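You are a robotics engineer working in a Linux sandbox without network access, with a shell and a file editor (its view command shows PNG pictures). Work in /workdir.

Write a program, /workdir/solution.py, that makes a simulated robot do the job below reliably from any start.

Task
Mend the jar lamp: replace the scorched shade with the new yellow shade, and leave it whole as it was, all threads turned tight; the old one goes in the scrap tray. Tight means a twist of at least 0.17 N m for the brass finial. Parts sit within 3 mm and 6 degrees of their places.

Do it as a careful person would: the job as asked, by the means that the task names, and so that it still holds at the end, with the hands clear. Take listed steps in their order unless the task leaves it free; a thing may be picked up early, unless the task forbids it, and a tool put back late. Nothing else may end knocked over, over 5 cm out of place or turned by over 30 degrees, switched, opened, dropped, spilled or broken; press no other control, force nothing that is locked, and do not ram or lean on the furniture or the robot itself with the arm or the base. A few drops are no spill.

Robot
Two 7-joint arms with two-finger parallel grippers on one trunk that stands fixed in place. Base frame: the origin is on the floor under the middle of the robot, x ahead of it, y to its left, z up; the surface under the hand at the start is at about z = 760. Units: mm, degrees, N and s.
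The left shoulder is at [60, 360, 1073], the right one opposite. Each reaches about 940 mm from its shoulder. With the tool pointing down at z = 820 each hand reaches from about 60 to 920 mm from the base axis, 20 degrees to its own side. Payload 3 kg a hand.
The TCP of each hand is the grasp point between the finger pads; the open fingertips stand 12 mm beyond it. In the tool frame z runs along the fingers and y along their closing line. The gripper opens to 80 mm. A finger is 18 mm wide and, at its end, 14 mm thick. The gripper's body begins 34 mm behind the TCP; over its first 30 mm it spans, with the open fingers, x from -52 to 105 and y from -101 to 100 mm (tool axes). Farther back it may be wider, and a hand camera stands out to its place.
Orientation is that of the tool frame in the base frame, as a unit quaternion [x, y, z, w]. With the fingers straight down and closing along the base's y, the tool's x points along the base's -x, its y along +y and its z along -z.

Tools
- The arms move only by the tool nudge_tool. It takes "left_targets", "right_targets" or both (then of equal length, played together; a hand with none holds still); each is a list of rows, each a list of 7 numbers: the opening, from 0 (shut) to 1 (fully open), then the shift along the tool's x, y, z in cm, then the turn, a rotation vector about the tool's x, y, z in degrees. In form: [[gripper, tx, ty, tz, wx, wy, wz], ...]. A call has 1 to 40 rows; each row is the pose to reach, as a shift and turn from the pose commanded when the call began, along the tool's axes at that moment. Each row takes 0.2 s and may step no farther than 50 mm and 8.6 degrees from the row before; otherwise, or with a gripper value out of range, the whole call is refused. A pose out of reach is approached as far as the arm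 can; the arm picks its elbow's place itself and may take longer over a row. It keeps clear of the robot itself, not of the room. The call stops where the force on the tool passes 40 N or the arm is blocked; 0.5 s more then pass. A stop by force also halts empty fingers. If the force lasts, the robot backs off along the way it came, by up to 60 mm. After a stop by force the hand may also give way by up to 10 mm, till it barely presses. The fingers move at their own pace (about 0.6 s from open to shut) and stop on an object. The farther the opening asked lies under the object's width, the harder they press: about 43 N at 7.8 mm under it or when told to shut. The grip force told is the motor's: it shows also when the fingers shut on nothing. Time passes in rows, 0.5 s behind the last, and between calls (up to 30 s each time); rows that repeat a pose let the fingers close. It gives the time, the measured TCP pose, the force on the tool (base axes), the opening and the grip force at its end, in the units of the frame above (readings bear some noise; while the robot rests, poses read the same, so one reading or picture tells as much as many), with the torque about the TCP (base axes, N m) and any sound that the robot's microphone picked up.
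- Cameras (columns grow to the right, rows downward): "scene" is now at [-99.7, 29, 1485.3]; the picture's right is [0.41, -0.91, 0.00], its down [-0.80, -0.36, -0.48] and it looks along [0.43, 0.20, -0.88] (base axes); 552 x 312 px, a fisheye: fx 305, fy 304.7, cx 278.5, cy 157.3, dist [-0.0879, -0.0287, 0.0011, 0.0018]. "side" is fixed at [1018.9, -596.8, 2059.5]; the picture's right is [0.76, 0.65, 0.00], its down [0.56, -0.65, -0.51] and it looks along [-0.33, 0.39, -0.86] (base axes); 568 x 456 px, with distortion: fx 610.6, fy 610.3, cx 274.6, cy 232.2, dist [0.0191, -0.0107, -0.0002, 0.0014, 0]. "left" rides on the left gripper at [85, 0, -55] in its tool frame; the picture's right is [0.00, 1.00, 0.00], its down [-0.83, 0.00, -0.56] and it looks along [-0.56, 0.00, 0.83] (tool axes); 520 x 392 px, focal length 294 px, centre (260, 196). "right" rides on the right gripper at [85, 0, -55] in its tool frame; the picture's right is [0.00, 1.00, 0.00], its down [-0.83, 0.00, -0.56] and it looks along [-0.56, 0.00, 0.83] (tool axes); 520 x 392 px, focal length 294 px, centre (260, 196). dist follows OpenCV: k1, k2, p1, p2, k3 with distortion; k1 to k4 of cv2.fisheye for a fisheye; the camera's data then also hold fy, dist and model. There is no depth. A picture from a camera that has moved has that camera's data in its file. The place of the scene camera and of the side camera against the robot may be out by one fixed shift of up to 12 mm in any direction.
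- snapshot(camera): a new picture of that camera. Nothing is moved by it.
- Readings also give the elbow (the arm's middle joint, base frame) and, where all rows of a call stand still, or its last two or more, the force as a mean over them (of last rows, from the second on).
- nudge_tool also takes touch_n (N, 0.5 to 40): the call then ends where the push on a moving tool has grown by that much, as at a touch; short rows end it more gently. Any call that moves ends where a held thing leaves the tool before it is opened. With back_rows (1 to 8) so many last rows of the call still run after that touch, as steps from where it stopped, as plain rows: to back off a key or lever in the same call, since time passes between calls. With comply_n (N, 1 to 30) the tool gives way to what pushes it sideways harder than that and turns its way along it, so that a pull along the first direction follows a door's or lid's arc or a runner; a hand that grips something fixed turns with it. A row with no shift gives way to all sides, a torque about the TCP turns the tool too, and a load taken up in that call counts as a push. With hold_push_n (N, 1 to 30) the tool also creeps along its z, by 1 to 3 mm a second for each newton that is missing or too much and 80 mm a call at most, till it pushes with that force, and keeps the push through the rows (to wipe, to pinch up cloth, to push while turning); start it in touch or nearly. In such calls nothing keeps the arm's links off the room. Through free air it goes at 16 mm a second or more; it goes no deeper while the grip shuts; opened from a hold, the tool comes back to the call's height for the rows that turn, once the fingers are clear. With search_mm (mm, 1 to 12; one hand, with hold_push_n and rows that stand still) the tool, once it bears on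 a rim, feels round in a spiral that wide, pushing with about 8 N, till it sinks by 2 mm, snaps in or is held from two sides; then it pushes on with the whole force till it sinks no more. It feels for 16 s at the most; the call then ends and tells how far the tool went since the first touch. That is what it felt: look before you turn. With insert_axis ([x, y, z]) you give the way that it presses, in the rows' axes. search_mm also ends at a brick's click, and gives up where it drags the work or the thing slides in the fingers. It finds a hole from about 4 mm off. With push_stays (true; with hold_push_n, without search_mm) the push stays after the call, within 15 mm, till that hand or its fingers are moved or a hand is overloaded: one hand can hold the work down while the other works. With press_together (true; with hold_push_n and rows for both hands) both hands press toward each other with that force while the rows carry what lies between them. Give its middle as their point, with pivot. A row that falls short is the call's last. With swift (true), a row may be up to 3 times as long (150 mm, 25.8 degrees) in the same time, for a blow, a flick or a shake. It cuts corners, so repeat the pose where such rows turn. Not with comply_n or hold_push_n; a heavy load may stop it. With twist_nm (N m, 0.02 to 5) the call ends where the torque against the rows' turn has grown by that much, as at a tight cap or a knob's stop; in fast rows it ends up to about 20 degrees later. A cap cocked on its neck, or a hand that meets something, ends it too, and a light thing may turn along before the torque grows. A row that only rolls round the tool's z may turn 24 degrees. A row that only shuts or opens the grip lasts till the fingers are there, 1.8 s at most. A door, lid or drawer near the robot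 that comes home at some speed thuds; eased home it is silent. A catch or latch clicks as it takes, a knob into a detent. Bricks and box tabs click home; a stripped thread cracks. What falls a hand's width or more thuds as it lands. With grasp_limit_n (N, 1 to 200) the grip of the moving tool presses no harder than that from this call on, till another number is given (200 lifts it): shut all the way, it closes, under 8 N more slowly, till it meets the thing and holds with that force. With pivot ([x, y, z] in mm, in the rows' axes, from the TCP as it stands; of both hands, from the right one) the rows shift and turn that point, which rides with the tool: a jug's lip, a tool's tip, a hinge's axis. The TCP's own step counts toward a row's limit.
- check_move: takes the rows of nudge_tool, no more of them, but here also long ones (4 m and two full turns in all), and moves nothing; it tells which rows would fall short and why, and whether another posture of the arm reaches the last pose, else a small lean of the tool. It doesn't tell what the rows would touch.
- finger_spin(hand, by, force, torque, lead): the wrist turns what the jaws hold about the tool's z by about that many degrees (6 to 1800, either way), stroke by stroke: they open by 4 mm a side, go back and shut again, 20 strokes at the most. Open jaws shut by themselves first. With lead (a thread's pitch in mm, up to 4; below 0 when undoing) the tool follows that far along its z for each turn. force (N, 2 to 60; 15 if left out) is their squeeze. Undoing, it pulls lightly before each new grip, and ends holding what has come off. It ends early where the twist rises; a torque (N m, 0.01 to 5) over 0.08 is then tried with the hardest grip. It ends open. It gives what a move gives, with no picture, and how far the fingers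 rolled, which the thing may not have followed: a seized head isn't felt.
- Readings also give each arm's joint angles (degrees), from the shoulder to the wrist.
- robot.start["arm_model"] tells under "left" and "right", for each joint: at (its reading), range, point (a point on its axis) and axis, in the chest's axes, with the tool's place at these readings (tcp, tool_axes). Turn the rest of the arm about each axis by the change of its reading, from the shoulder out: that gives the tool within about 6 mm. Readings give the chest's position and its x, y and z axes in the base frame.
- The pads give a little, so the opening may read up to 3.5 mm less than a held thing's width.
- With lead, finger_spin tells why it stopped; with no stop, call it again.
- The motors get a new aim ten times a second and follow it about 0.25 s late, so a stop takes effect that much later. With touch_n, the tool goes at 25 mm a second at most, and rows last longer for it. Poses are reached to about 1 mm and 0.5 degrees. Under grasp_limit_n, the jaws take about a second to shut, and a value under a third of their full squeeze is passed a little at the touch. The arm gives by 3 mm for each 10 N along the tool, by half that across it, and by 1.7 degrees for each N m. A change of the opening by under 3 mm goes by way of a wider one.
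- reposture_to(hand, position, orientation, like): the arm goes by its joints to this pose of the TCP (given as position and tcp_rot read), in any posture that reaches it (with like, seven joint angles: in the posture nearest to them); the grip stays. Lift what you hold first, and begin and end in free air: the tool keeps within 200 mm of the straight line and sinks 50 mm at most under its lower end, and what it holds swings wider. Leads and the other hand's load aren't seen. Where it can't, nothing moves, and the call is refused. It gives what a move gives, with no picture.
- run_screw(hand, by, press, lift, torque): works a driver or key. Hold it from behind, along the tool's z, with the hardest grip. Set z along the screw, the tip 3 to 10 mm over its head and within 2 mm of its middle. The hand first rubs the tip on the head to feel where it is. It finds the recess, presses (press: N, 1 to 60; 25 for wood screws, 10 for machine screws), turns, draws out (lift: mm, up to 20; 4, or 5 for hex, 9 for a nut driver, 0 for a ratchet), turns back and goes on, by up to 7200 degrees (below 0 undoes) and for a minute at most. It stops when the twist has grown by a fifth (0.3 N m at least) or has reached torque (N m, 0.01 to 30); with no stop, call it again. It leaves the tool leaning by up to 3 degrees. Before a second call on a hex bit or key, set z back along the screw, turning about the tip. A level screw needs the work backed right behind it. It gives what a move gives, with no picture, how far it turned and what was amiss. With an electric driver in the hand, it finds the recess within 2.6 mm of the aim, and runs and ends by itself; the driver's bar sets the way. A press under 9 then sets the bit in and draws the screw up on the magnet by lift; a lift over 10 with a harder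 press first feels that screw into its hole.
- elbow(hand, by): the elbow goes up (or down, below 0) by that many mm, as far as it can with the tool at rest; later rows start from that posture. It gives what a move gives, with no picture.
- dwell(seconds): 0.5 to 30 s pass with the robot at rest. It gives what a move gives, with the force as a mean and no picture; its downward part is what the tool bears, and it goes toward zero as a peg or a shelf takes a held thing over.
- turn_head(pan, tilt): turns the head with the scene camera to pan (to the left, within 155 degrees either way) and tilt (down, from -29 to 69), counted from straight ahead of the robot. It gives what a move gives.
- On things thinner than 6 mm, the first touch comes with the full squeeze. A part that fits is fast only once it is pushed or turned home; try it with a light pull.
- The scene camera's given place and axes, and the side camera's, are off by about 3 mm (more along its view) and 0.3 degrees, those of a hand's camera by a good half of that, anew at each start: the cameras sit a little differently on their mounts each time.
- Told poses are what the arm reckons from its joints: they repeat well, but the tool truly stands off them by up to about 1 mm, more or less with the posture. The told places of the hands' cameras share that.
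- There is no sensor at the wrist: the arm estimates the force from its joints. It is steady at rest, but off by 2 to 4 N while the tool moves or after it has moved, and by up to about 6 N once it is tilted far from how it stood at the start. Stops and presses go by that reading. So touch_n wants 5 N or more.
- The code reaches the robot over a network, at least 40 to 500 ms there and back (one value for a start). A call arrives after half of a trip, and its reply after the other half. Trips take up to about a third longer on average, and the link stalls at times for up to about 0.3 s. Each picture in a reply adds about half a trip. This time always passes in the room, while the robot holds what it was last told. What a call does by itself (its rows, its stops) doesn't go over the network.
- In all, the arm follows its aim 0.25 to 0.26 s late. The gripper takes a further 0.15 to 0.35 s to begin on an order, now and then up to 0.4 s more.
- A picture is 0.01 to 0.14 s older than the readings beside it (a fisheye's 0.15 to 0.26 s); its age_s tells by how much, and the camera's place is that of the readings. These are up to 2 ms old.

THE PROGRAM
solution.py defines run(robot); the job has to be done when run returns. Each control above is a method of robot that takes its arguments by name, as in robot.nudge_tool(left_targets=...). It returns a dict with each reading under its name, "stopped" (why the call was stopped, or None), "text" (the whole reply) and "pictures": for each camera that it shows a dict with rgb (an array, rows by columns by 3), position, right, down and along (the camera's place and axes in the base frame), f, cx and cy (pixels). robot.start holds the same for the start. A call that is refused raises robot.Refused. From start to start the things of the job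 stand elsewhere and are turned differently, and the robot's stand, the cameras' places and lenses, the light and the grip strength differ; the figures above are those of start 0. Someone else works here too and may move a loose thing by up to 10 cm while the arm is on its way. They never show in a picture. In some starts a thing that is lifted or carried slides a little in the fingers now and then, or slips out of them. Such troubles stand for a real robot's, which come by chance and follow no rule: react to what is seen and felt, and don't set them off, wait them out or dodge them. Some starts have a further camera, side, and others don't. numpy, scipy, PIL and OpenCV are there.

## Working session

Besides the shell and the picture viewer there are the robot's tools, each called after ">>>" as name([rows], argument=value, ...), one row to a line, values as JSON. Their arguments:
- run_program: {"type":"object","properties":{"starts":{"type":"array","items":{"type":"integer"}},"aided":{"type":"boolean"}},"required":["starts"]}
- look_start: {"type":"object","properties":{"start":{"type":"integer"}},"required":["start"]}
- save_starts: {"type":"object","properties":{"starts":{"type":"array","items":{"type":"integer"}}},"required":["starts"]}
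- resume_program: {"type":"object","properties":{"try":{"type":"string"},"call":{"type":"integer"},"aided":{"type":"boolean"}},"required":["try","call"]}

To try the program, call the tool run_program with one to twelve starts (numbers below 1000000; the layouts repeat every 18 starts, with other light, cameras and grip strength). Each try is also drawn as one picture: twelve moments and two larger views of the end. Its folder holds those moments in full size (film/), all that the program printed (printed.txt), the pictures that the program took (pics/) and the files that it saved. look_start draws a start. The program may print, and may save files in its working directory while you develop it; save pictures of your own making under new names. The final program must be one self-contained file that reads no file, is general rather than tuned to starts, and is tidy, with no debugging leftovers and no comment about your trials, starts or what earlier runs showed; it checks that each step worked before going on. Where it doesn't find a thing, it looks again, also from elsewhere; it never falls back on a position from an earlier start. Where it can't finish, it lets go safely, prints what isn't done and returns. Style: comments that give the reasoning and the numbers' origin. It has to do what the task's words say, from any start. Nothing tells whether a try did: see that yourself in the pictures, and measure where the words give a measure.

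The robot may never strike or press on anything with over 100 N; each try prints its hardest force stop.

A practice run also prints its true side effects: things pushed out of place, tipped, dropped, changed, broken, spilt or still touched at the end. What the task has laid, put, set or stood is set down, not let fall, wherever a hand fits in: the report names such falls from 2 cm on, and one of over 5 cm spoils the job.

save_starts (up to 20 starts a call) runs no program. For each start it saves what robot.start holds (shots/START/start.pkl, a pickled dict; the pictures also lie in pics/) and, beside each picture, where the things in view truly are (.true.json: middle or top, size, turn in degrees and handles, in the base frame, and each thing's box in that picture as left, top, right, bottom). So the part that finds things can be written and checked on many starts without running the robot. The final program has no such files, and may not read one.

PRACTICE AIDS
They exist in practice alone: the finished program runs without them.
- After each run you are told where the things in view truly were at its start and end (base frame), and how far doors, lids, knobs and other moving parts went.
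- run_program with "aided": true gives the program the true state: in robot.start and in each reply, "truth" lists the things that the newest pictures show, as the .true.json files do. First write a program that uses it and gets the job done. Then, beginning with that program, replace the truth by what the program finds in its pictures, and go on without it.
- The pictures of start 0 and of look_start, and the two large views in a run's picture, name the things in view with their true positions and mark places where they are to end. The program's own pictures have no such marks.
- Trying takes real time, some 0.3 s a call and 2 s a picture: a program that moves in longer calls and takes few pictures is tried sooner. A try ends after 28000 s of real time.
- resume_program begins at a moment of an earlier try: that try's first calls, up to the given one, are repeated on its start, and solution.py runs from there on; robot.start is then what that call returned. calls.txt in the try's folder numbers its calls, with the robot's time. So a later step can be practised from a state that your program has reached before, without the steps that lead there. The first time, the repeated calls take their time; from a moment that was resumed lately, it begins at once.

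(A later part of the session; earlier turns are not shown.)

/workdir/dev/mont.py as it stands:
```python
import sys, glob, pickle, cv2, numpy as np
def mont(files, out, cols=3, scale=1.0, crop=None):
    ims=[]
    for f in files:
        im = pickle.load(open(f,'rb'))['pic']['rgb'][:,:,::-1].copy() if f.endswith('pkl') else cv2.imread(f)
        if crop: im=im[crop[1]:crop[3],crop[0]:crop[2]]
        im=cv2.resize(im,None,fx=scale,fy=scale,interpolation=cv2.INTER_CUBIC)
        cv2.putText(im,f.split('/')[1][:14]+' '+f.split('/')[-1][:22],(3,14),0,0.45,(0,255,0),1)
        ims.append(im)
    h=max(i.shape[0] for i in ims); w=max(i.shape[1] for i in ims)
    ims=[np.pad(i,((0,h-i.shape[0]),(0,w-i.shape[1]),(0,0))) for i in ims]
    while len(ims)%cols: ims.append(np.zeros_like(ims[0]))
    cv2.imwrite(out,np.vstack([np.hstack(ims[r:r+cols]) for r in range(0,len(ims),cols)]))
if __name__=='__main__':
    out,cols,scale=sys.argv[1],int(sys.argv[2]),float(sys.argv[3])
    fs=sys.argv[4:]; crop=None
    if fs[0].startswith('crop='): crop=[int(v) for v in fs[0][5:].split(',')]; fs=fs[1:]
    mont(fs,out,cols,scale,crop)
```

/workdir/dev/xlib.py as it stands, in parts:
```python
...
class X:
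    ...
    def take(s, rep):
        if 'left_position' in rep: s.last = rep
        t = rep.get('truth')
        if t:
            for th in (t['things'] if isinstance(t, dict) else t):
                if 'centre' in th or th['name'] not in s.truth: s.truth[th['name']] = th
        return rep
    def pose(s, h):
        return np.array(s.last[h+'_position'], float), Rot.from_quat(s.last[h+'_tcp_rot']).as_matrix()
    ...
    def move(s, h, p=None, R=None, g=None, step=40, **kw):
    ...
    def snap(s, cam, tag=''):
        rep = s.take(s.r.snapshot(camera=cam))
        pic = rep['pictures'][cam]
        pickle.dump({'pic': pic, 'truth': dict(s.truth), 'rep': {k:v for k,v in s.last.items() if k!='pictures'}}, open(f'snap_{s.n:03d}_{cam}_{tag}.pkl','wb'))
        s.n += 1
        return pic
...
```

>>> resume_program(try="010_start0", call=106, aided=true)

```text
start 0: the program ran to its end; ended at 530 s after 32 calls; force stops 0; side effects: none; picture: runs/012_start0/film.png
truly, at the start (base frame, mm): blue jar lamp middle [601.0, -41.0, 849.0], turned -105.0 degrees; yellow shade middle [648.0, 373.0, 805.0], turned -134.0 degrees; brass finial middle [601.0, -41.0, 944.0], turned -105.0 degrees; scorched shade middle [601.0, -41.0, 890.0], turned -105.0 degrees; scrap tray top [611.0, -317.0, 764.0], turned -84.0 degrees; scrap tray middle [611.0, -317.0, 780.0], turned -84.0 degrees
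truly, at the end (base frame, mm): blue jar lamp middle [601.0, -40.0, 849.0], turned -109.0 degrees; yellow shade middle [602.0, -40.0, 890.0], turned -109.0 degrees; brass finial middle [601.0, -40.0, 944.0], turned -125.0 degrees; scorched shade middle [612.0, -318.0, 809.0], turned -105.0 degrees; scrap tray top [611.0, -318.0, 764.0], turned -84.0 degrees; clothes peg middle [819.0, -175.0, 765.0], turned 78.0 degrees; peg lever middle [826.0, -173.0, 765.0], turned to -0.0 degrees (shut 0.0, open 15.0); scrap tray middle [611.0, -318.0, 780.0], turned -84.0 degrees; clothes peg middle [957.0, -39.0, 910.0], turned 16.0 degrees; peg lever middle [898.0, -128.0, 765.0], turned to -0.0 degrees (shut 0.0, open 15.0); peg lever middle [962.0, -44.0, 907.0], turned to 7.3 degrees (shut 0.0, open 15.0); clothes peg middle [898.0, -121.0, 765.0], turned -31.0 degrees; clothes peg middle [953.0, -28.0, 846.0], turned 19.0 degrees; peg lever middle [958.0, -34.0, 847.0], turned to 7.3 degrees (shut 0.0, open 15.0); clothes peg middle [884.0, -205.0, 765.0], turned 1.0 degrees; clothes peg middle [890.0, -211.0, 774.0], turned 22.0 degrees
truly, parts that move: kit box lid turns from 0 (shut) to 170 (open) degrees: 0 at the start, 0 to 0 on the way, 0 at the end; peg lever turns from 0 (shut) to 15 (open) degrees: 7.3 at the start, 7.3 to 7.3 on the way, 7.3 at the end; peg lever turns from 0 (shut) to 15 (open) degrees: 7.3 at the start, 7.3 to 7.3 on the way, 7.3 at the end; peg lever turns from 0 (shut) to 15 (open) degrees: -0 at the start, -0 to -0 on the way, -0 at the end; peg lever turns from 0 (shut) to 15 (open) degrees: 7.3 at the start, 7.3 to 7.3 on the way, 7.3 at the end; peg lever turns from 0 (shut) to 15 (open) degrees: -0 at the start, -0 to -0 on the way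, -0 at the end; peg lever turns from 0 (shut) to 15 (open) degrees: -0 at the start, -0 to -0 on the way, -0 at the end; peg lever turns from 0 (shut) to 15 (open) degrees: -0 at the start, -0 to -0 on the way, -0 at the end
08.0, 0)]
move right [ 502. -194.  997.] err [-0.2  1.  -0.2] 0.11 F [-0.3, -0.9, 0.5] T [0.02, -0.06, -0.08] w 24.0 24.5 stop None t 347.5 [] j [-8.8, -8.2, 29.3, 138.6, 5.6, 48.8, 16.6]
move right [ 601  -41 1000] err [ 0.4 -0.3 -0.2] 0.28 F [-2.1, -1.3, -1.5] T [0.04, -0.2, -0.04] w 24.0 24.7 stop None t 350.3 [] j [1.6, 20.4, 31.8, 105.5, -12.3, 57.6, 38.5]
   TRUTH [('brass finial', [601.0, -41.0, 989.0], -108.0, 0)]
move right [601 -41 968] err [-0.4 -0.1 -0.5] 0.0 F [-0.9, -0.1, 1.4] T [-0.01, -0.11, -0.02] w 24.0 24.3 stop None t 352.0 [] j [0.6, 23.2, 32.8, 107.2, -15.0, 54.0, 40.3]
   TRUTH [('brass finial', [600.0, -41.0, 957.0], -108.0, 0)]
move right [601 -41 950] err [ 0.6  0.1 11.2] 0.0 F [-1.4, -0.1, 2.2] T [-0.07, -0.22, 0.09] w 24.0 24.6 stop stopped in row 6 (right hand): the force on the tool changed by as much as was asked; the commanded pose now lies on the row's line, as far along as the tool got t 353.9 [] j [0.9, 23.9, 32.4, 107.2, -15.4, 53.4, 40.5]
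   TRUTH [('blue jar lamp', [601.0, -41.0, 849.0], -105.0, 0), ('brass finial', [601.0, -41.0, 950.0], -108.0, 0)]
time: 416.8
right_position: [601.5, -40.7, 958.9]
right_tcp_rot: [0.002, 1.0, -0.003, 0.001]
right_force: [0.6, -0.9, 2.4]
right_mean force: [0.61, -1.03, 2.53]
right_torque: [0.04, 0.06, -0.12]
right_gripper_width: 38.0
right_grip_force: 0.0
fingers rolled: 900.0
strokes: 6
   TRUTH [('blue jar lamp', [601.0, -41.0, 849.0], -105.0, 0), ('yellow shade', [602.0, -42.0, 890.0], -105.0, 0), ('brass finial', [601.0, -41.0, 948.0], 72.0, 0)]
time: 480.4
right_position: [601.3, -40.8, 956.4]
right_tcp_rot: [0.007, 1.0, -0.007, -0.002]
right_force: [0.3, -0.3, -0.1]
right_mean force: [0.38, -0.29, -0.06]
right_torque: [-0.05, -0.02, 0.07]
right_gripper_width: 38.0
right_grip_force: 0.1
fingers rolled: 900.0
strokes: 6
   TRUTH [('blue jar lamp', [601.0, -41.0, 849.0], -105.0, 0), ('yellow shade', [602.0, -42.0, 890.0], -105.0, 0), ('brass finial', [601.0, -41.0, 945.0], -108.0, 0)]
time: 529.6
right_position: [601.0, -39.5, 955.6]
right_tcp_rot: [0.787, -0.616, 0.006, 0.007]
right_force: [-1.2, -1.4, 0.9]
right_mean force: [-1.12, -1.19, 0.8]
right_torque: [0.06, -0.05, 0.07]
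right_gripper_width: 37.8
right_grip_force: 0.1
fingers rolled: 434.0
strokes: 5
stopped: the twist at the wrist rose to the torque asked for
   TRUTH [('blue jar lamp', [601.0, -40.0, 849.0], -109.0, 0), ('yellow shade', [602.0, -40.0, 890.0], -109.0, 0), ('brass finial', [601.0, -40.0, 944.0], -125.0, 0)]
```

```bash
cd /workdir; sed 's/\[\] j.*//' runs/012_start0/printed.txt | cut -c1-220 | head -24; python3 dev/mont.py v/a.png 4 0.9 $(ls runs/012_start0/snap*.pkl | head -16); tail -12 runs/012_start0/calls.txt
```

```text
move left [702.4 319.7 905. ] err [-0.2  1.3 -1. ] 0.27 F [-1.0, -0.2, -0.3] T [-0.1, 0.0, 0.15] w 24.0 0.0 stop None t 312.7 
move left [702.4 319.7 845. ] err [0.4 0.2 0.7] 0.16 F [-0.9, -0.3, -0.2] T [-0.12, 0.08, 0.13] w 24.0 0.0 stop None t 314.3 
move left [702.8 319.9 845.7] err [ 0.   0.2 -0.1] 0.11 F [-1.4, -0.9, 0.3] T [-0.09, 0.08, 0.12] w 3.0 25.9 stop None t 316.6 
move left [ 702.4  319.7 1040. ] err [-0.4  0.4 -0.1] 0.16 F [0.6, 0.8, 0.1] T [-0.28, -0.09, 0.07] w 3.0 26.7 stop None t 319.4 
move left [ 644.5  -52.6 1040. ] err [-0.3 -1.   0. ] 0.4 F [0.1, -0.1, -0.5] T [0.14, -0.04, 0.02] w 3.0 26.6 stop None t 323.9 
move left [644.5 -52.6 955. ] err [-0.3  1.1  0. ] 0.0 F [-0.6, -0.2, 0.1] T [-0.14, -0.19, 0.09] w 3.0 26.7 stop None t 325.9 
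   TRUTH [('yellow shade', [602.0, -40.0, 913.0], -105.0, 1)]
move left [644.5 -52.6 927. ] err [ 0.5 -0.6  3.2] 0.0 F [0.0, 1.1, -0.5] T [-0.16, 0.17, -0.01] w 3.0 26.1 stop stopped in row 16 (left hand): the force on the tool changed by as much as was asked; the commanded pose no
move left [645.  -53.2 930.2] err [0.  0.  0.2] 0.0 F [-0.5, 0.7, 0.6] T [-0.08, 0.08, 0.05] w 24.0 0.0 stop None t 331.1 
move left [ 644.5  -52.6 1000. ] err [-0.3  0.1 -0.1] 0.0 F [-0.3, -0.4, 0.9] T [0.04, -0.16, 0.12] w 24.0 0.0 stop None t 332.3 
   TRUTH [('yellow shade', [602.0, -42.0, 890.0], -105.0, 0)]
move left [ 500  350 1100] err [ 0.2 -0.4  1.8] 0.11 F [-1.0, 0.6, 0.5] T [-0.07, -0.01, 0.12] w 24.0 0.1 stop None t 335.5 
move right [ 502 -194 1000] err [-0.6  0.3 -0.2] 0.26 F [-1.1, -1.4, 1.8] T [-0.03, -0.12, -0.02] w 34.0 0.1 stop None t 337.1 
move right [ 502 -194  850] err [ 1.1 -0.6  0.1] 0.11 F [0.1, -3.7, 1.2] T [0.22, -0.06, 0.03] w 34.0 0.0 stop None t 338.7 
   TRUTH [('brass finial', [502.0, -194.0, 777.0], -108.0, 0)]
move right [ 502. -191.  783.] err [-0.2 -0.4  5.4] 0.0 F [-1.5, -0.8, 1.4] T [0.05, -0.19, 0.05] w 34.0 0.0 stop stopped in row 3 (right hand): the force on the tool changed by as much as was asked; the commanded pose n
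move right [ 501.8 -191.4  788.4] err [ 0.2 -0.1  0.1] 0.11 F [-1.3, -0.4, 1.6] T [-0.01, -0.12, -0.04] w 24.0 24.4 stop None t 344.4 
   TRUTH [('brass finial', [502.0, -191.0, 778.0], -108.0, 0)]
move right [ 502. -194.  997.] err [-0.2  1.  -0.2] 0.11 F [-0.3, -0.9, 0.5] T [0.02, -0.06, -0.08] w 24.0 24.5 stop None t 347.5 
move right [ 601  -41 1000] err [ 0.4 -0.3 -0.2] 0.28 F [-2.1, -1.3, -1.5] T [0.04, -0.2, -0.04] w 24.0 24.7 stop None t 350.3 
   TRUTH [('brass finial', [601.0, -41.0, 989.0], -108.0, 0)]
move right [601 -41 968] err [-0.4 -0.1 -0.5] 0.0 F [-0.9, -0.1, 1.4] T [-0.01, -0.11, -0.02] w 24.0 24.3 stop None t 352.0 
   TRUTH [('brass finial', [600.0, -41.0, 957.0], -108.0, 0)]
move right [601 -41 950] err [ 0.6  0.1 11.2] 0.0 F [-1.4, -0.1, 2.2] T [-0.07, -0.22, 0.09] w 24.0 24.6 stop stopped in row 6 (right hand): the force on the tool changed by as much as was asked; the commanded pose now l
127 350.3 s nudge_tool
128 350.3 s snapshot
129 352.0 s nudge_tool
130 352.0 s snapshot
131 353.9 s nudge_tool
132 354.0 s snapshot
133 416.8 s finger_spin
134 416.9 s snapshot
135 480.4 s finger_spin
136 480.4 s snapshot
137 529.6 s finger_spin
138 529.7 s snapshot
```

View /workdir/v/a.png

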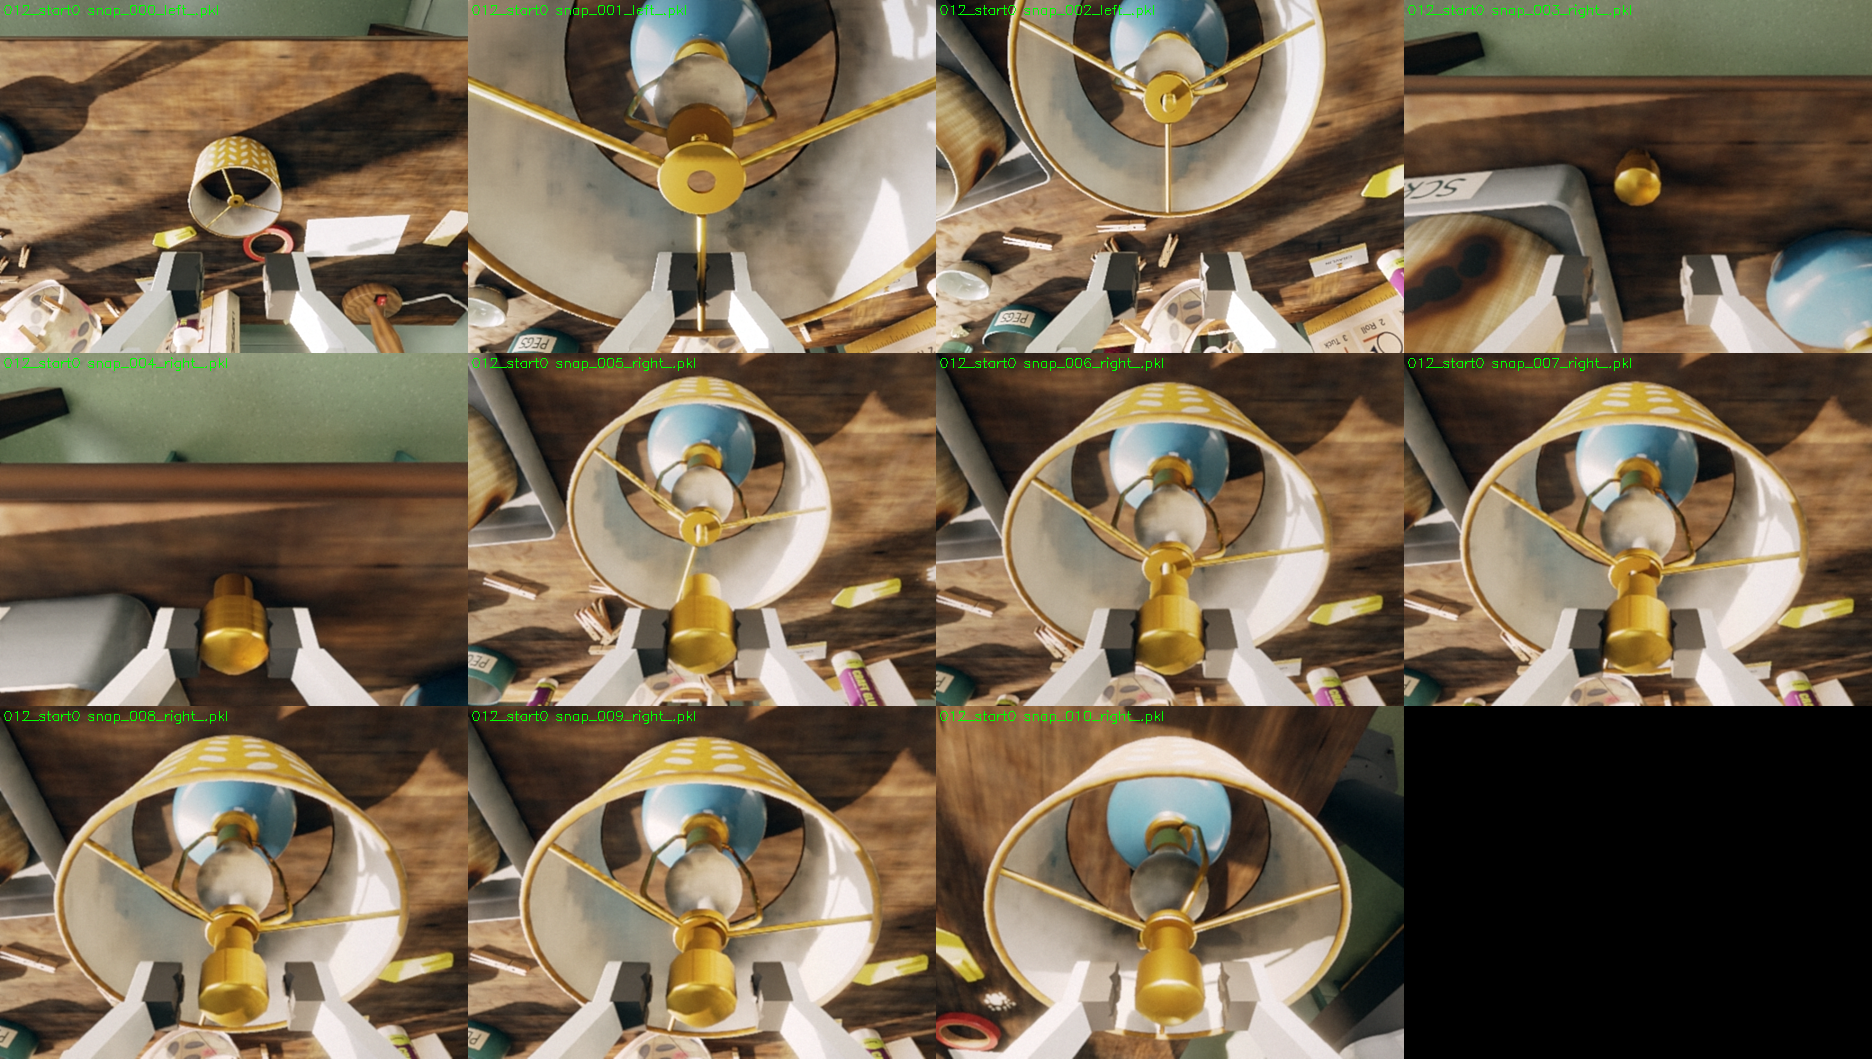

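```bash
cd /workdir; cat > dev/e7.py <<'EOF'
def run(robot):
    x = X(robot); x.grip['right']=0.475; x.grip['left']=0.3
    def tq():
        v=[x.take(robot.dwell(seconds=0.5))['right_torque'][2] for k in range(5)]
        return np.round(v,2), round(np.mean(v),3)
    def turn(d, **kw):
        rows=[[x.grip['right'],0,0,0,0,0,d]]*2
        rep=x.take(robot.nudge_tool(right_targets=rows, **kw))
        p,R=x.pose('right'); yaw=np.degrees(np.arctan2(-R[1,0],-R[0,0]))
        t=tq(); x.snap('right')
        print('turn',d,'yaw',round(yaw,1),t,rep['right_gripper_width'],rep['right_grip_force'],rep['stopped'],[(t['name'][:4],t['yaw']) for t in x.truth.values() if t['name'] in ('brass finial','blue jar lamp','yellow shade')])
    print(tq())
    x.move('right', g=0.0, grasp_limit_n=200); print(tq())
    for d in [2,2,2,2,4,-2,-2,-2,-2,-2,-4,-4,-4,-4,-6,-6,-10,-10]: turn(d)
    for d in [10,10,6,4,4,4,4,4,4,4,4]: turn(d)
EOF
cat dev/xlib.py dev/e7.py > solution.py
```

```text
(no output)
```

>>> resume_program(try="012_start0", call=137, aided=true)

```text
start 0: the program ran to its end; ended at 742 s after 214 calls; force stops 0; side effects: rp finial is still touched; picture: runs/013_start0/film.png
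truly, at the start (base frame, mm): blue jar lamp middle [601.0, -41.0, 849.0], turned -105.0 degrees; yellow shade middle [648.0, 373.0, 805.0], turned -134.0 degrees; brass finial middle [601.0, -41.0, 944.0], turned -105.0 degrees; scorched shade middle [601.0, -41.0, 890.0], turned -105.0 degrees; scrap tray top [611.0, -317.0, 764.0], turned -84.0 degrees; scrap tray middle [611.0, -317.0, 780.0], turned -84.0 degrees
truly, at the end (base frame, mm): blue jar lamp middle [602.0, -43.0, 850.0], turned 98.0 degrees; yellow shade middle [601.0, -43.0, 890.0], turned 98.0 degrees; brass finial middle [602.0, -43.0, 945.0], turned 73.0 degrees; scorched shade middle [612.0, -319.0, 809.0], turned -104.0 degrees; scrap tray top [612.0, -319.0, 764.0], turned -83.0 degrees; clothes peg middle [819.0, -175.0, 765.0], turned 78.0 degrees; peg lever middle [826.0, -173.0, 765.0], turned to -0.0 degrees (shut 0.0, open 15.0); scrap tray middle [612.0, -319.0, 780.0], turned -83.0 degrees; clothes peg middle [957.0, -39.0, 910.0], turned 16.0 degrees; peg lever middle [898.0, -128.0, 765.0], turned to -0.0 degrees (shut 0.0, open 15.0); peg lever middle [962.0, -44.0, 907.0], turned to 7.3 degrees (shut 0.0, open 15.0); clothes peg middle [898.0, -121.0, 765.0], turned -31.0 degrees; clothes peg middle [953.0, -28.0, 846.0], turned 19.0 degrees; peg lever middle [958.0, -34.0, 847.0], turned to 7.3 degrees (shut 0.0, open 15.0); clothes peg middle [884.0, -205.0, 765.0], turned 1.0 degrees; clothes peg middle [890.0, -211.0, 774.0], turned 22.0 degrees
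truly, parts that move: kit box lid turns from 0 (shut) to 170 (open) degrees: 0 at the start, 0 to 0 on the way, 0 at the end; peg lever turns from 0 (shut) to 15 (open) degrees: 7.3 at the start, 7.3 to 7.3 on the way, 7.3 at the end; peg lever turns from 0 (shut) to 15 (open) degrees: 7.3 at the start, 7.3 to 7.3 on the way, 7.3 at the end; peg lever turns from 0 (shut) to 15 (open) degrees: -0 at the start, -0 to -0 on the way, -0 at the end; peg lever turns from 0 (shut) to 15 (open) degrees: 7.3 at the start, 7.3 to 7.3 on the way, 7.3 at the end; peg lever turns from 0 (shut) to 15 (open) degrees: -0 at the start, -0 to -0 on the way, -0 at the end; peg lever turns from 0 (shut) to 15 (open) degrees: -0 at the start, -0 to -0 on the way, -0 at the end; peg lever turns from 0 (shut) to 15 (open) degrees: -0 at the start, -0 to -0 on the way, -0 at the end
 43.2 None [('blue', 111.0), ('yell', 110.0), ('bras', 88.0)]
turn -4 yaw 45.6 (array([0.01, 0.09, 0.06, 0.07, 0.06]), np.float64(0.058)) 23.8 42.7 None [('blue', 114.0), ('yell', 113.0), ('bras', 91.0)]
turn -4 yaw 49.4 (array([-0.03, -0.04, -0.04,  0.  , -0.03]), np.float64(-0.028)) 23.8 42.6 None [('blue', 116.0), ('yell', 115.0), ('bras', 94.0)]
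turn -6 yaw 55.7 (array([0.11, 0.11, 0.06, 0.06, 0.01]), np.float64(0.07)) 23.8 42.7 None [('blue', 121.0), ('yell', 120.0), ('bras', 100.0)]
turn -6 yaw 61.8 (array([-0.07, -0.05,  0.01, -0.01, -0.01]), np.float64(-0.026)) 23.8 43.4 None [('blue', 126.0), ('yell', 126.0), ('bras', 106.0)]
turn -10 yaw 71.8 (array([0.07, 0.06, 0.05, 0.06, 0.06]), np.float64(0.06)) 23.8 42.9 None [('blue', 136.0), ('yell', 136.0), ('bras', 116.0)]
turn -10 yaw 81.6 (array([ 0.06, -0.02, -0.02,  0.02,  0.07]), np.float64(0.022)) 23.8 42.7 None [('blue', 143.0), ('yell', 143.0), ('bras', 126.0)]
turn 10 yaw 72.0 (array([0.08, 0.03, 0.04, 0.01, 0.01]), np.float64(0.034)) 23.8 43.3 None [('blue', 141.0), ('yell', 140.0), ('bras', 119.0)]
turn 10 yaw 62.1 (array([ 0.06, -0.01,  0.02,  0.03,  0.07]), np.float64(0.034)) 23.8 43.2 None [('blue', 135.0), ('yell', 134.0), ('bras', 110.0)]
turn 6 yaw 56.3 (array([0.13, 0.09, 0.06, 0.04, 0.08]), np.float64(0.08)) 23.8 43.0 None [('blue', 129.0), ('yell', 129.0), ('bras', 104.0)]
turn 4 yaw 52.0 (array([0.05, 0.02, 0.03, 0.05, 0.05]), np.float64(0.04)) 23.8 42.3 None [('blue', 125.0), ('yell', 125.0), ('bras', 100.0)]
turn 4 yaw 48.1 (array([ 0.07,  0.06,  0.07, -0.01,  0.02]), np.float64(0.042)) 23.8 43.3 None [('blue', 121.0), ('yell', 121.0), ('bras', 96.0)]
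turn 4 yaw 43.9 (array([0.1 , 0.08, 0.05, 0.02, 0.06]), np.float64(0.062)) 23.8 42.6 None [('blue', 117.0), ('yell', 117.0), ('bras', 92.0)]
turn 4 yaw 40.0 (array([0.09, 0.11, 0.11, 0.1 , 0.09]), np.float64(0.1)) 23.8 43.1 None [('blue', 113.0), ('yell', 113.0), ('bras', 88.0)]
turn 4 yaw 36.1 (array([0.1 , 0.1 , 0.15, 0.12, 0.1 ]), np.float64(0.114)) 23.8 43.6 None [('blue', 110.0), ('yell', 110.0), ('bras', 85.0)]
turn 4 yaw 31.9 (array([-0.04,  0.04,  0.  ,  0.09,  0.05]), np.float64(0.028)) 23.8 43.2 None [('blue', 107.0), ('yell', 106.0), ('bras', 81.0)]
turn 4 yaw 28.1 (array([0.08, 0.03, 0.07, 0.12, 0.05]), np.float64(0.07)) 23.8 43.4 None [('blue', 102.0), ('yell', 102.0), ('bras', 77.0)]
turn 4 yaw 23.8 (array([0.08, 0.11, 0.05, 0.07, 0.12]), np.float64(0.086)) 23.8 42.9 None [('blue', 98.0), ('yell', 98.0), ('bras', 73.0)]
```

```bash
cd /workdir; sed 's/\[\] j.*//;s/array//;s/np.float64//' runs/013_start0/printed.txt | cut -c1-220 
```

```text
(([0.12, 0.07, 0.06, 0.09, 0.09]), (0.086))
move right [602.5 -41.3 953.1] err [ 0.2 -0.2  0. ] 0.0 F [-0.9, -1.5, 1.9] T [0.03, -0.23, 0.07] w 23.8 43.4 stop None t 549.8 
(([0.1 , 0.1 , 0.06, 0.08, 0.04]), (0.076))
turn 2 yaw 34.4 (([0.29, 0.18, 0.16, 0.11, 0.11]), (0.17)) 23.8 42.8 None [('blue', 101.0), ('yell', 100.0), ('bras', 80.0)]
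turn 2 yaw 32.4 (([0.28, 0.14, 0.14, 0.14, 0.15]), (0.17)) 23.8 42.9 None [('blue', 100.0), ('yell', 100.0), ('bras', 78.0)]
turn 2 yaw 30.4 (([0.12, 0.12, 0.08, 0.05, 0.03]), (0.08)) 23.8 43.3 None [('blue', 99.0), ('yell', 99.0), ('bras', 77.0)]
turn 2 yaw 28.0 (([0.06, 0.11, 0.12, 0.12, 0.09]), (0.1)) 23.8 43.3 None [('blue', 98.0), ('yell', 98.0), ('bras', 75.0)]
turn 4 yaw 24.0 (([ 0.03, -0.01, -0.04, -0.05, -0.03]), (-0.02)) 23.8 43.0 None [('blue', 96.0), ('yell', 95.0), ('bras', 72.0)]
turn -2 yaw 25.5 (([-0.06, -0.02,  0.  ,  0.01,  0.  ]), (-0.014)) 23.8 43.3 None [('blue', 97.0), ('yell', 96.0), ('bras', 73.0)]
turn -2 yaw 27.9 (([-0.1 , -0.09, -0.08, -0.06, -0.06]), (-0.078)) 23.8 42.8 None [('blue', 99.0), ('yell', 99.0), ('bras', 75.0)]
turn -2 yaw 30.0 (([0.04, 0.04, 0.03, 0.1 , 0.  ]), (0.042)) 23.8 43.6 None [('blue', 101.0), ('yell', 101.0), ('bras', 77.0)]
turn -2 yaw 31.7 (([0.01, 0.01, 0.02, 0.09, 0.05]), (0.036)) 23.8 42.9 None [('blue', 103.0), ('yell', 102.0), ('bras', 79.0)]
turn -2 yaw 33.8 (([-0.11, -0.06, -0.09, -0.12,  0.01]), (-0.074)) 23.8 43.0 None [('blue', 105.0), ('yell', 104.0), ('bras', 81.0)]
turn -4 yaw 37.6 (([-0.04, -0.05, -0.02, -0.04, -0.02]), (-0.034)) 23.8 43.0 None [('blue', 107.0), ('yell', 106.0), ('bras', 84.0)]
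turn -4 yaw 41.7 (([-0.11, -0.08, -0.12, -0.07, -0.04]), (-0.084)) 23.8 43.2 None [('blue', 111.0), ('yell', 110.0), ('bras', 88.0)]
turn -4 yaw 45.6 (([0.01, 0.09, 0.06, 0.07, 0.06]), (0.058)) 23.8 42.7 None [('blue', 114.0), ('yell', 113.0), ('bras', 91.0)]
turn -4 yaw 49.4 (([-0.03, -0.04, -0.04,  0.  , -0.03]), (-0.028)) 23.8 42.6 None [('blue', 116.0), ('yell', 115.0), ('bras', 94.0)]
turn -6 yaw 55.7 (([0.11, 0.11, 0.06, 0.06, 0.01]), (0.07)) 23.8 42.7 None [('blue', 121.0), ('yell', 120.0), ('bras', 100.0)]
turn -6 yaw 61.8 (([-0.07, -0.05,  0.01, -0.01, -0.01]), (-0.026)) 23.8 43.4 None [('blue', 126.0), ('yell', 126.0), ('bras', 106.0)]
turn -10 yaw 71.8 (([0.07, 0.06, 0.05, 0.06, 0.06]), (0.06)) 23.8 42.9 None [('blue', 136.0), ('yell', 136.0), ('bras', 116.0)]
turn -10 yaw 81.6 (([ 0.06, -0.02, -0.02,  0.02,  0.07]), (0.022)) 23.8 42.7 None [('blue', 143.0), ('yell', 143.0), ('bras', 126.0)]
turn 10 yaw 72.0 (([0.08, 0.03, 0.04, 0.01, 0.01]), (0.034)) 23.8 43.3 None [('blue', 141.0), ('yell', 140.0), ('bras', 119.0)]
turn 10 yaw 62.1 (([ 0.06, -0.01,  0.02,  0.03,  0.07]), (0.034)) 23.8 43.2 None [('blue', 135.0), ('yell', 134.0), ('bras', 110.0)]
turn 6 yaw 56.3 (([0.13, 0.09, 0.06, 0.04, 0.08]), (0.08)) 23.8 43.0 None [('blue', 129.0), ('yell', 129.0), ('bras', 104.0)]
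turn 4 yaw 52.0 (([0.05, 0.02, 0.03, 0.05, 0.05]), (0.04)) 23.8 42.3 None [('blue', 125.0), ('yell', 125.0), ('bras', 100.0)]
turn 4 yaw 48.1 (([ 0.07,  0.06,  0.07, -0.01,  0.02]), (0.042)) 23.8 43.3 None [('blue', 121.0), ('yell', 121.0), ('bras', 96.0)]
turn 4 yaw 43.9 (([0.1 , 0.08, 0.05, 0.02, 0.06]), (0.062)) 23.8 42.6 None [('blue', 117.0), ('yell', 117.0), ('bras', 92.0)]
turn 4 yaw 40.0 (([0.09, 0.11, 0.11, 0.1 , 0.09]), (0.1)) 23.8 43.1 None [('blue', 113.0), ('yell', 113.0), ('bras', 88.0)]
turn 4 yaw 36.1 (([0.1 , 0.1 , 0.15, 0.12, 0.1 ]), (0.114)) 23.8 43.6 None [('blue', 110.0), ('yell', 110.0), ('bras', 85.0)]
turn 4 yaw 31.9 (([-0.04,  0.04,  0.  ,  0.09,  0.05]), (0.028)) 23.8 43.2 None [('blue', 107.0), ('yell', 106.0), ('bras', 81.0)]
turn 4 yaw 28.1 (([0.08, 0.03, 0.07, 0.12, 0.05]), (0.07)) 23.8 43.4 None [('blue', 102.0), ('yell', 102.0), ('bras', 77.0)]
turn 4 yaw 23.8 (([0.08, 0.11, 0.05, 0.07, 0.12]), (0.086)) 23.8 42.9 None [('blue', 98.0), ('yell', 98.0), ('bras', 73.0)]
```

```bash
cd /workdir; cat > dev/e7.py <<'EOF'
def run(robot):
    x = X(robot); x.grip['right']=0.475; x.grip['left']=0.3
    def turn(d, n=1, **kw):
        rows=[[x.grip['right'],0,0,0,0,0,d*(k+1)/n] for k in range(n)]
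        rep=x.take(robot.nudge_tool(right_targets=rows, **kw))
        p,R=x.pose('right'); yaw=np.degrees(np.arctan2(-R[1,0],-R[0,0]))
        T={t['name'][:4]:t for t in x.truth.values() if t['name'] in ('brass finial','blue jar lamp','yellow shade')}
        extra=[l for l in rep['text'].split('\n') if not l.startswith(('left','right','chest','head','time'))]
        print('turn',d,kw,'t',rep['time'],'yaw',round(yaw,1),'z',p[2],'Tz',rep['right_torque'][2],'F',rep['right_force'],rep['right_gripper_width'],'lamp',T['blue']['yaw'],T['blue']['tilt'],'rel',T['bras']['yaw']-T['blue']['yaw'],'shade',T['yell']['yaw']-T['blue']['yaw'],extra)
    x.snap('right')
    x.move('right', g=0.0, grasp_limit_n=200)
    turn(0,5,hold_push_n=20,push_stays=True)
    for k in range(14): turn(-5,2,hold_push_n=20,push_stays=True)
    for k in range(36): turn(5,2,hold_push_n=20,push_stays=True)
    x.snap('right')
EOF
cat dev/xlib.py dev/e7.py > solution.py
```

```text
(no output)
```

>>> resume_program(try="012_start0", call=137, aided=true)

```text
start 0: the program ran to its end; ended at 596 s after 54 calls; force stops 0; side effects: rp finial is still touched; picture: runs/014_start0/film.png
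truly, at the start (base frame, mm): blue jar lamp middle [601.0, -41.0, 849.0], turned -105.0 degrees; yellow shade middle [648.0, 373.0, 805.0], turned -134.0 degrees; brass finial middle [601.0, -41.0, 944.0], turned -105.0 degrees; scorched shade middle [601.0, -41.0, 890.0], turned -105.0 degrees; scrap tray top [611.0, -317.0, 764.0], turned -84.0 degrees; scrap tray middle [611.0, -317.0, 780.0], turned -84.0 degrees
truly, at the end (base frame, mm): blue jar lamp middle [601.0, -35.0, 849.0], turned 88.0 degrees; yellow shade middle [601.0, -34.0, 890.0], turned 87.0 degrees; brass finial middle [601.0, -35.0, 944.0], turned 55.0 degrees; scorched shade middle [612.0, -319.0, 809.0], turned -104.0 degrees; scrap tray top [612.0, -319.0, 764.0], turned -83.0 degrees; clothes peg middle [819.0, -175.0, 765.0], turned 78.0 degrees; peg lever middle [826.0, -173.0, 765.0], turned to -0.0 degrees (shut 0.0, open 15.0); scrap tray middle [612.0, -319.0, 780.0], turned -83.0 degrees; peg lever middle [898.0, -128.0, 765.0], turned to -0.0 degrees (shut 0.0, open 15.0); clothes peg middle [898.0, -121.0, 765.0], turned -31.0 degrees; clothes peg middle [957.0, -39.0, 910.0], turned 16.0 degrees; peg lever middle [962.0, -44.0, 907.0], turned to 7.3 degrees (shut 0.0, open 15.0); clothes peg middle [953.0, -28.0, 846.0], turned 19.0 degrees; peg lever middle [958.0, -34.0, 847.0], turned to 7.3 degrees (shut 0.0, open 15.0); clothes peg middle [884.0, -205.0, 765.0], turned 1.0 degrees; clothes peg middle [890.0, -211.0, 774.0], turned 22.0 degrees
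truly, parts that move: peg lever turns from 0 (shut) to 15 (open) degrees: -0 at the start, -0 to -0 on the way, -0 at the end; peg lever turns from 0 (shut) to 15 (open) degrees: -0 at the start, -0 to -0 on the way, -0 at the end; peg lever turns from 0 (shut) to 15 (open) degrees: 7.3 at the start, 7.3 to 7.3 on the way, 7.3 at the end; peg lever turns from 0 (shut) to 15 (open) degrees: 7.3 at the start, 7.3 to 7.3 on the way, 7.3 at the end
z 950.5 Tz 0.26 F [3.3, -2.2, 18.5] 24.0 lamp 103.0 0 rel -29.0 shade -1.0 []
turn 5 {'hold_push_n': 20, 'push_stays': True} t 579.5 yaw 6.5 z 950.0 Tz 0.29 F [0.4, -5.8, 19.9] 24.0 lamp 102.0 0 rel -29.0 shade -1.0 []
turn 5 {'hold_push_n': 20, 'push_stays': True} t 580.5 yaw 1.6 z 949.6 Tz 0.35 F [-0.9, -3.0, 19.7] 24.0 lamp 101.0 0 rel -30.0 shade -1.0 []
turn 5 {'hold_push_n': 20, 'push_stays': True} t 581.5 yaw -3.6 z 949.0 Tz 0.31 F [1.7, -5.5, 19.1] 23.8 lamp 101.0 0 rel -30.0 shade -1.0 []
turn 5 {'hold_push_n': 20, 'push_stays': True} t 582.4 yaw -8.7 z 948.5 Tz 0.28 F [0.5, -6.5, 19.7] 23.8 lamp 100.0 0 rel -30.0 shade 0.0 []
turn 5 {'hold_push_n': 20, 'push_stays': True} t 583.4 yaw -13.4 z 948.0 Tz 0.38 F [1.1, -6.1, 18.8] 23.8 lamp 100.0 0 rel -30.0 shade -1.0 []
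turn 5 {'hold_push_n': 20, 'push_stays': True} t 584.4 yaw -18.6 z 947.6 Tz 0.15 F [-5.2, -5.3, 20.3] 23.8 lamp 97.0 0 rel -31.0 shade -1.0 []
turn 5 {'hold_push_n': 20, 'push_stays': True} t 585.4 yaw -23.3 z 947.3 Tz 0.36 F [-4.5, -4.6, 18.6] 24.0 lamp 96.0 0 rel -31.0 shade -1.0 []
turn 5 {'hold_push_n': 20, 'push_stays': True} t 586.3 yaw -28.6 z 946.8 Tz 0.12 F [-2.8, -3.4, 16.5] 24.0 lamp 96.0 0 rel -31.0 shade -1.0 []
turn 5 {'hold_push_n': 20, 'push_stays': True} t 587.3 yaw -33.5 z 946.3 Tz 0.37 F [-4.4, -3.9, 20.1] 24.0 lamp 96.0 0 rel -31.0 shade -1.0 []
turn 5 {'hold_push_n': 20, 'push_stays': True} t 588.3 yaw -38.4 z 945.8 Tz 0.42 F [-2.9, -3.6, 19.5] 24.0 lamp 96.0 0 rel -32.0 shade -1.0 []
turn 5 {'hold_push_n': 20, 'push_stays': True} t 589.2 yaw -43.2 z 945.8 Tz 0.39 F [-3.9, -3.0, 20.6] 24.0 lamp 93.0 0 rel -32.0 shade -1.0 []
turn 5 {'hold_push_n': 20, 'push_stays': True} t 590.4 yaw -48.4 z 945.3 Tz 0.4 F [-4.2, -1.8, 19.3] 24.0 lamp 93.0 0 rel -32.0 shade -1.0 []
turn 5 {'hold_push_n': 20, 'push_stays': True} t 591.4 yaw -53.7 z 944.8 Tz 0.31 F [-5.3, -4.7, 19.0] 24.0 lamp 92.0 0 rel -32.0 shade 0.0 []
turn 5 {'hold_push_n': 20, 'push_stays': True} t 592.4 yaw -58.2 z 944.3 Tz 0.36 F [-3.9, -0.3, 18.6] 24.0 lamp 90.0 0 rel -32.0 shade 0.0 []
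turn 5 {'hold_push_n': 20, 'push_stays': True} t 593.5 yaw -63.3 z 944.3 Tz 0.43 F [-6.4, -2.0, 21.5] 24.0 lamp 90.0 0 rel -33.0 shade -1.0 []
turn 5 {'hold_push_n': 20, 'push_stays': True} t 594.5 yaw -68.5 z 944.0 Tz 0.28 F [-3.4, -0.3, 19.7] 24.0 lamp 89.0 0 rel -33.0 shade -1.0 []
turn 5 {'hold_push_n': 20, 'push_stays': True} t 595.6 yaw -73.4 z 943.8 Tz 0.33 F [-3.7, -0.2, 19.5] 24.0 lamp 88.0 0 rel -33.0 shade -1.0 []
```

```bash
cd /workdir; sed "s/{'hold.*True}//" runs/014_start0/printed.txt | cut -c1-260 
```

```text
move right [602.5 -41.3 953.1] err [ 0.2 -0.2  0. ] 0.0 F [-0.5, -1.8, 1.4] T [0.11, -0.12, 0.05] w 23.8 42.8 stop None t 544.6 [] j [18.1, 21.5, 13.5, 108.2, -7.5, 50.6, -0.2]
turn 0  t 546.2 yaw 35.6 z 953.0 Tz 0.09 F [-6.3, -5.5, 20.0] 23.8 lamp 101.0 0 rel -20.0 shade -1.0 []
turn -5  t 547.2 yaw 40.4 z 953.2 Tz -0.03 F [-0.9, -4.3, 19.4] 23.8 lamp 104.0 0 rel -19.0 shade 0.0 []
turn -5  t 548.2 yaw 45.5 z 953.1 Tz -0.05 F [-1.4, -3.2, 19.6] 23.8 lamp 104.0 0 rel -15.0 shade 0.0 []
turn -5  t 549.3 yaw 50.6 z 953.0 Tz -0.01 F [-0.2, -3.4, 19.2] 23.8 lamp 104.0 0 rel -10.0 shade 0.0 []
turn -5  t 550.3 yaw 55.5 z 952.9 Tz 0.02 F [-0.5, -3.3, 20.6] 23.8 lamp 104.0 0 rel -5.0 shade 0.0 []
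turn -5  t 551.2 yaw 60.6 z 952.9 Tz -0.07 F [0.3, -3.9, 19.3] 23.8 lamp 105.0 0 rel -1.0 shade -1.0 []
turn -5  t 552.2 yaw 65.5 z 952.9 Tz 0.07 F [-1.4, -2.9, 19.4] 23.8 lamp 105.0 0 rel 4.0 shade -1.0 []
turn -5  t 553.2 yaw 70.6 z 952.8 Tz -0.02 F [-0.5, -2.3, 19.6] 23.8 lamp 105.0 0 rel 9.0 shade -1.0 []
turn -5  t 554.2 yaw 75.8 z 952.8 Tz -0.02 F [-1.5, -2.8, 19.9] 23.8 lamp 105.0 0 rel 14.0 shade -1.0 []
turn -5  t 555.1 yaw 80.5 z 952.8 Tz 0.04 F [-2.8, -4.5, 20.8] 23.8 lamp 105.0 0 rel 19.0 shade -1.0 []
turn -5  t 556.1 yaw 85.5 z 952.8 Tz 0.04 F [-0.3, -5.7, 20.9] 23.8 lamp 105.0 0 rel 24.0 shade -1.0 []
turn -5  t 557.1 yaw 90.6 z 952.7 Tz 0.02 F [-0.2, -5.4, 20.6] 23.8 lamp 105.0 0 rel 29.0 shade -1.0 []
turn -5  t 558.1 yaw 95.5 z 952.8 Tz 0.04 F [-1.3, -4.1, 21.6] 23.8 lamp 105.0 0 rel 34.0 shade -1.0 []
turn -5  t 559.0 yaw 100.7 z 952.8 Tz 0.06 F [0.2, -4.8, 20.2] 23.8 lamp 105.0 0 rel 39.0 shade -1.0 []
turn -5  t 560.0 yaw 105.5 z 952.8 Tz -0.13 F [-0.2, -2.9, 19.5] 23.8 lamp 105.0 0 rel 44.0 shade -1.0 []
turn 5  t 561.0 yaw 101.1 z 952.8 Tz 0.0 F [1.8, -4.1, 19.3] 23.8 lamp 105.0 0 rel 40.0 shade -1.0 []
turn 5  t 562.0 yaw 96.2 z 952.8 Tz -0.05 F [2.1, -5.6, 21.3] 23.8 lamp 105.0 0 rel 35.0 shade -1.0 []
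turn 5  t 562.9 yaw 90.8 z 952.7 Tz 0.07 F [2.7, -3.5, 19.3] 23.8 lamp 105.0 0 rel 29.0 shade -1.0 []
turn 5  t 563.9 yaw 85.7 z 952.7 Tz -0.04 F [1.4, -3.8, 19.7] 23.8 lamp 105.0 0 rel 24.0 shade -1.0 []
turn 5  t 564.9 yaw 80.7 z 952.0 Tz -0.05 F [-0.5, -2.3, 19.4] 23.8 lamp 105.0 0 rel 19.0 shade -1.0 []
turn 5  t 565.9 yaw 75.9 z 952.0 Tz 0.04 F [1.1, -3.0, 19.3] 23.8 lamp 105.0 0 rel 15.0 shade -1.0 []
turn 5  t 566.8 yaw 70.9 z 952.0 Tz 0.03 F [-0.5, -2.1, 20.1] 23.8 lamp 105.0 0 rel 10.0 shade -1.0 []
turn 5  t 567.8 yaw 66.1 z 951.9 Tz 0.0 F [-0.6, -3.0, 20.1] 23.8 lamp 105.0 0 rel 5.0 shade -1.0 []
turn 5  t 568.8 yaw 60.9 z 951.8 Tz 0.13 F [1.2, -3.0, 19.1] 23.8 lamp 105.0 0 rel 0.0 shade -1.0 []
turn 5  t 569.8 yaw 56.0 z 951.8 Tz 0.01 F [-3.6, -4.0, 22.9] 23.8 lamp 105.0 0 rel -5.0 shade -1.0 []
turn 5  t 570.7 yaw 51.2 z 951.7 Tz 0.15 F [2.8, -2.7, 17.7] 23.8 lamp 105.0 0 rel -10.0 shade -1.0 []
turn 5  t 571.7 yaw 46.4 z 951.5 Tz 0.16 F [-1.0, -4.4, 18.7] 23.8 lamp 105.0 0 rel -14.0 shade -1.0 []
turn 5  t 572.7 yaw 41.2 z 951.6 Tz 0.25 F [1.9, -3.0, 19.6] 23.8 lamp 104.0 0 rel -17.0 shade 0.0 []
turn 5  t 573.7 yaw 36.5 z 951.5 Tz 0.21 F [1.9, -3.6, 19.0] 23.8 lamp 104.0 0 rel -21.0 shade 0.0 []
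turn 5  t 574.6 yaw 31.5 z 951.4 Tz 0.38 F [2.7, -3.2, 17.8] 24.0 lamp 104.0 0 rel -24.0 shade 0.0 []
turn 5  t 575.6 yaw 26.7 z 951.3 Tz 0.43 F [3.1, -4.1, 20.2] 24.0 lamp 104.0 0 rel -28.0 shade 0.0 []
turn 5  t 576.6 yaw 21.6 z 951.1 Tz 0.34 F [2.6, -3.6, 20.2] 24.0 lamp 104.0 0 rel -28.0 shade -1.0 []
turn 5  t 577.6 yaw 16.2 z 950.9 Tz 0.2 F [4.1, -2.9, 20.7] 24.0 lamp 103.0 0 rel -28.0 shade 0.0 []
turn 5  t 578.5 yaw 11.5 z 950.5 Tz 0.26 F [3.3, -2.2, 18.5] 24.0 lamp 103.0 0 rel -29.0 shade -1.0 []
turn 5  t 579.5 yaw 6.5 z 950.0 Tz 0.29 F [0.4, -5.8, 19.9] 24.0 lamp 102.0 0 rel -29.0 shade -1.0 []
turn 5  t 580.5 yaw 1.6 z 949.6 Tz 0.35 F [-0.9, -3.0, 19.7] 24.0 lamp 101.0 0 rel -30.0 shade -1.0 []
turn 5  t 581.5 yaw -3.6 z 949.0 Tz 0.31 F [1.7, -5.5, 19.1] 23.8 lamp 101.0 0 rel -30.0 shade -1.0 []
turn 5  t 582.4 yaw -8.7 z 948.5 Tz 0.28 F [0.5, -6.5, 19.7] 23.8 lamp 100.0 0 rel -30.0 shade 0.0 []
turn 5  t 583.4 yaw -13.4 z 948.0 Tz 0.38 F [1.1, -6.1, 18.8] 23.8 lamp 100.0 0 rel -30.0 shade -1.0 []
turn 5  t 584.4 yaw -18.6 z 947.6 Tz 0.15 F [-5.2, -5.3, 20.3] 23.8 lamp 97.0 0 rel -31.0 shade -1.0 []
turn 5  t 585.4 yaw -23.3 z 947.3 Tz 0.36 F [-4.5, -4.6, 18.6] 24.0 lamp 96.0 0 rel -31.0 shade -1.0 []
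turn 5  t 586.3 yaw -28.6 z 946.8 Tz 0.12 F [-2.8, -3.4, 16.5] 24.0 lamp 96.0 0 rel -31.0 shade -1.0 []
turn 5  t 587.3 yaw -33.5 z 946.3 Tz 0.37 F [-4.4, -3.9, 20.1] 24.0 lamp 96.0 0 rel -31.0 shade -1.0 []
turn 5  t 588.3 yaw -38.4 z 945.8 Tz 0.42 F [-2.9, -3.6, 19.5] 24.0 lamp 96.0 0 rel -32.0 shade -1.0 []
turn 5  t 589.2 yaw -43.2 z 945.8 Tz 0.39 F [-3.9, -3.0, 20.6] 24.0 lamp 93.0 0 rel -32.0 shade -1.0 []
turn 5  t 590.4 yaw -48.4 z 945.3 Tz 0.4 F [-4.2, -1.8, 19.3] 24.0 lamp 93.0 0 rel -32.0 shade -1.0 []
turn 5  t 591.4 yaw -53.7 z 944.8 Tz 0.31 F [-5.3, -4.7, 19.0] 24.0 lamp 92.0 0 rel -32.0 shade 0.0 []
turn 5  t 592.4 yaw -58.2 z 944.3 Tz 0.36 F [-3.9, -0.3, 18.6] 24.0 lamp 90.0 0 rel -32.0 shade 0.0 []
turn 5  t 593.5 yaw -63.3 z 944.3 Tz 0.43 F [-6.4, -2.0, 21.5] 24.0 lamp 90.0 0 rel -33.0 shade -1.0 []
turn 5  t 594.5 yaw -68.5 z 944.0 Tz 0.28 F [-3.4, -0.3, 19.7] 24.0 lamp 89.0 0 rel -33.0 shade -1.0 []
turn 5  t 595.6 yaw -73.4 z 943.8 Tz 0.33 F [-3.7, -0.2, 19.5] 24.0 lamp 88.0 0 rel -33.0 shade -1.0 []
```

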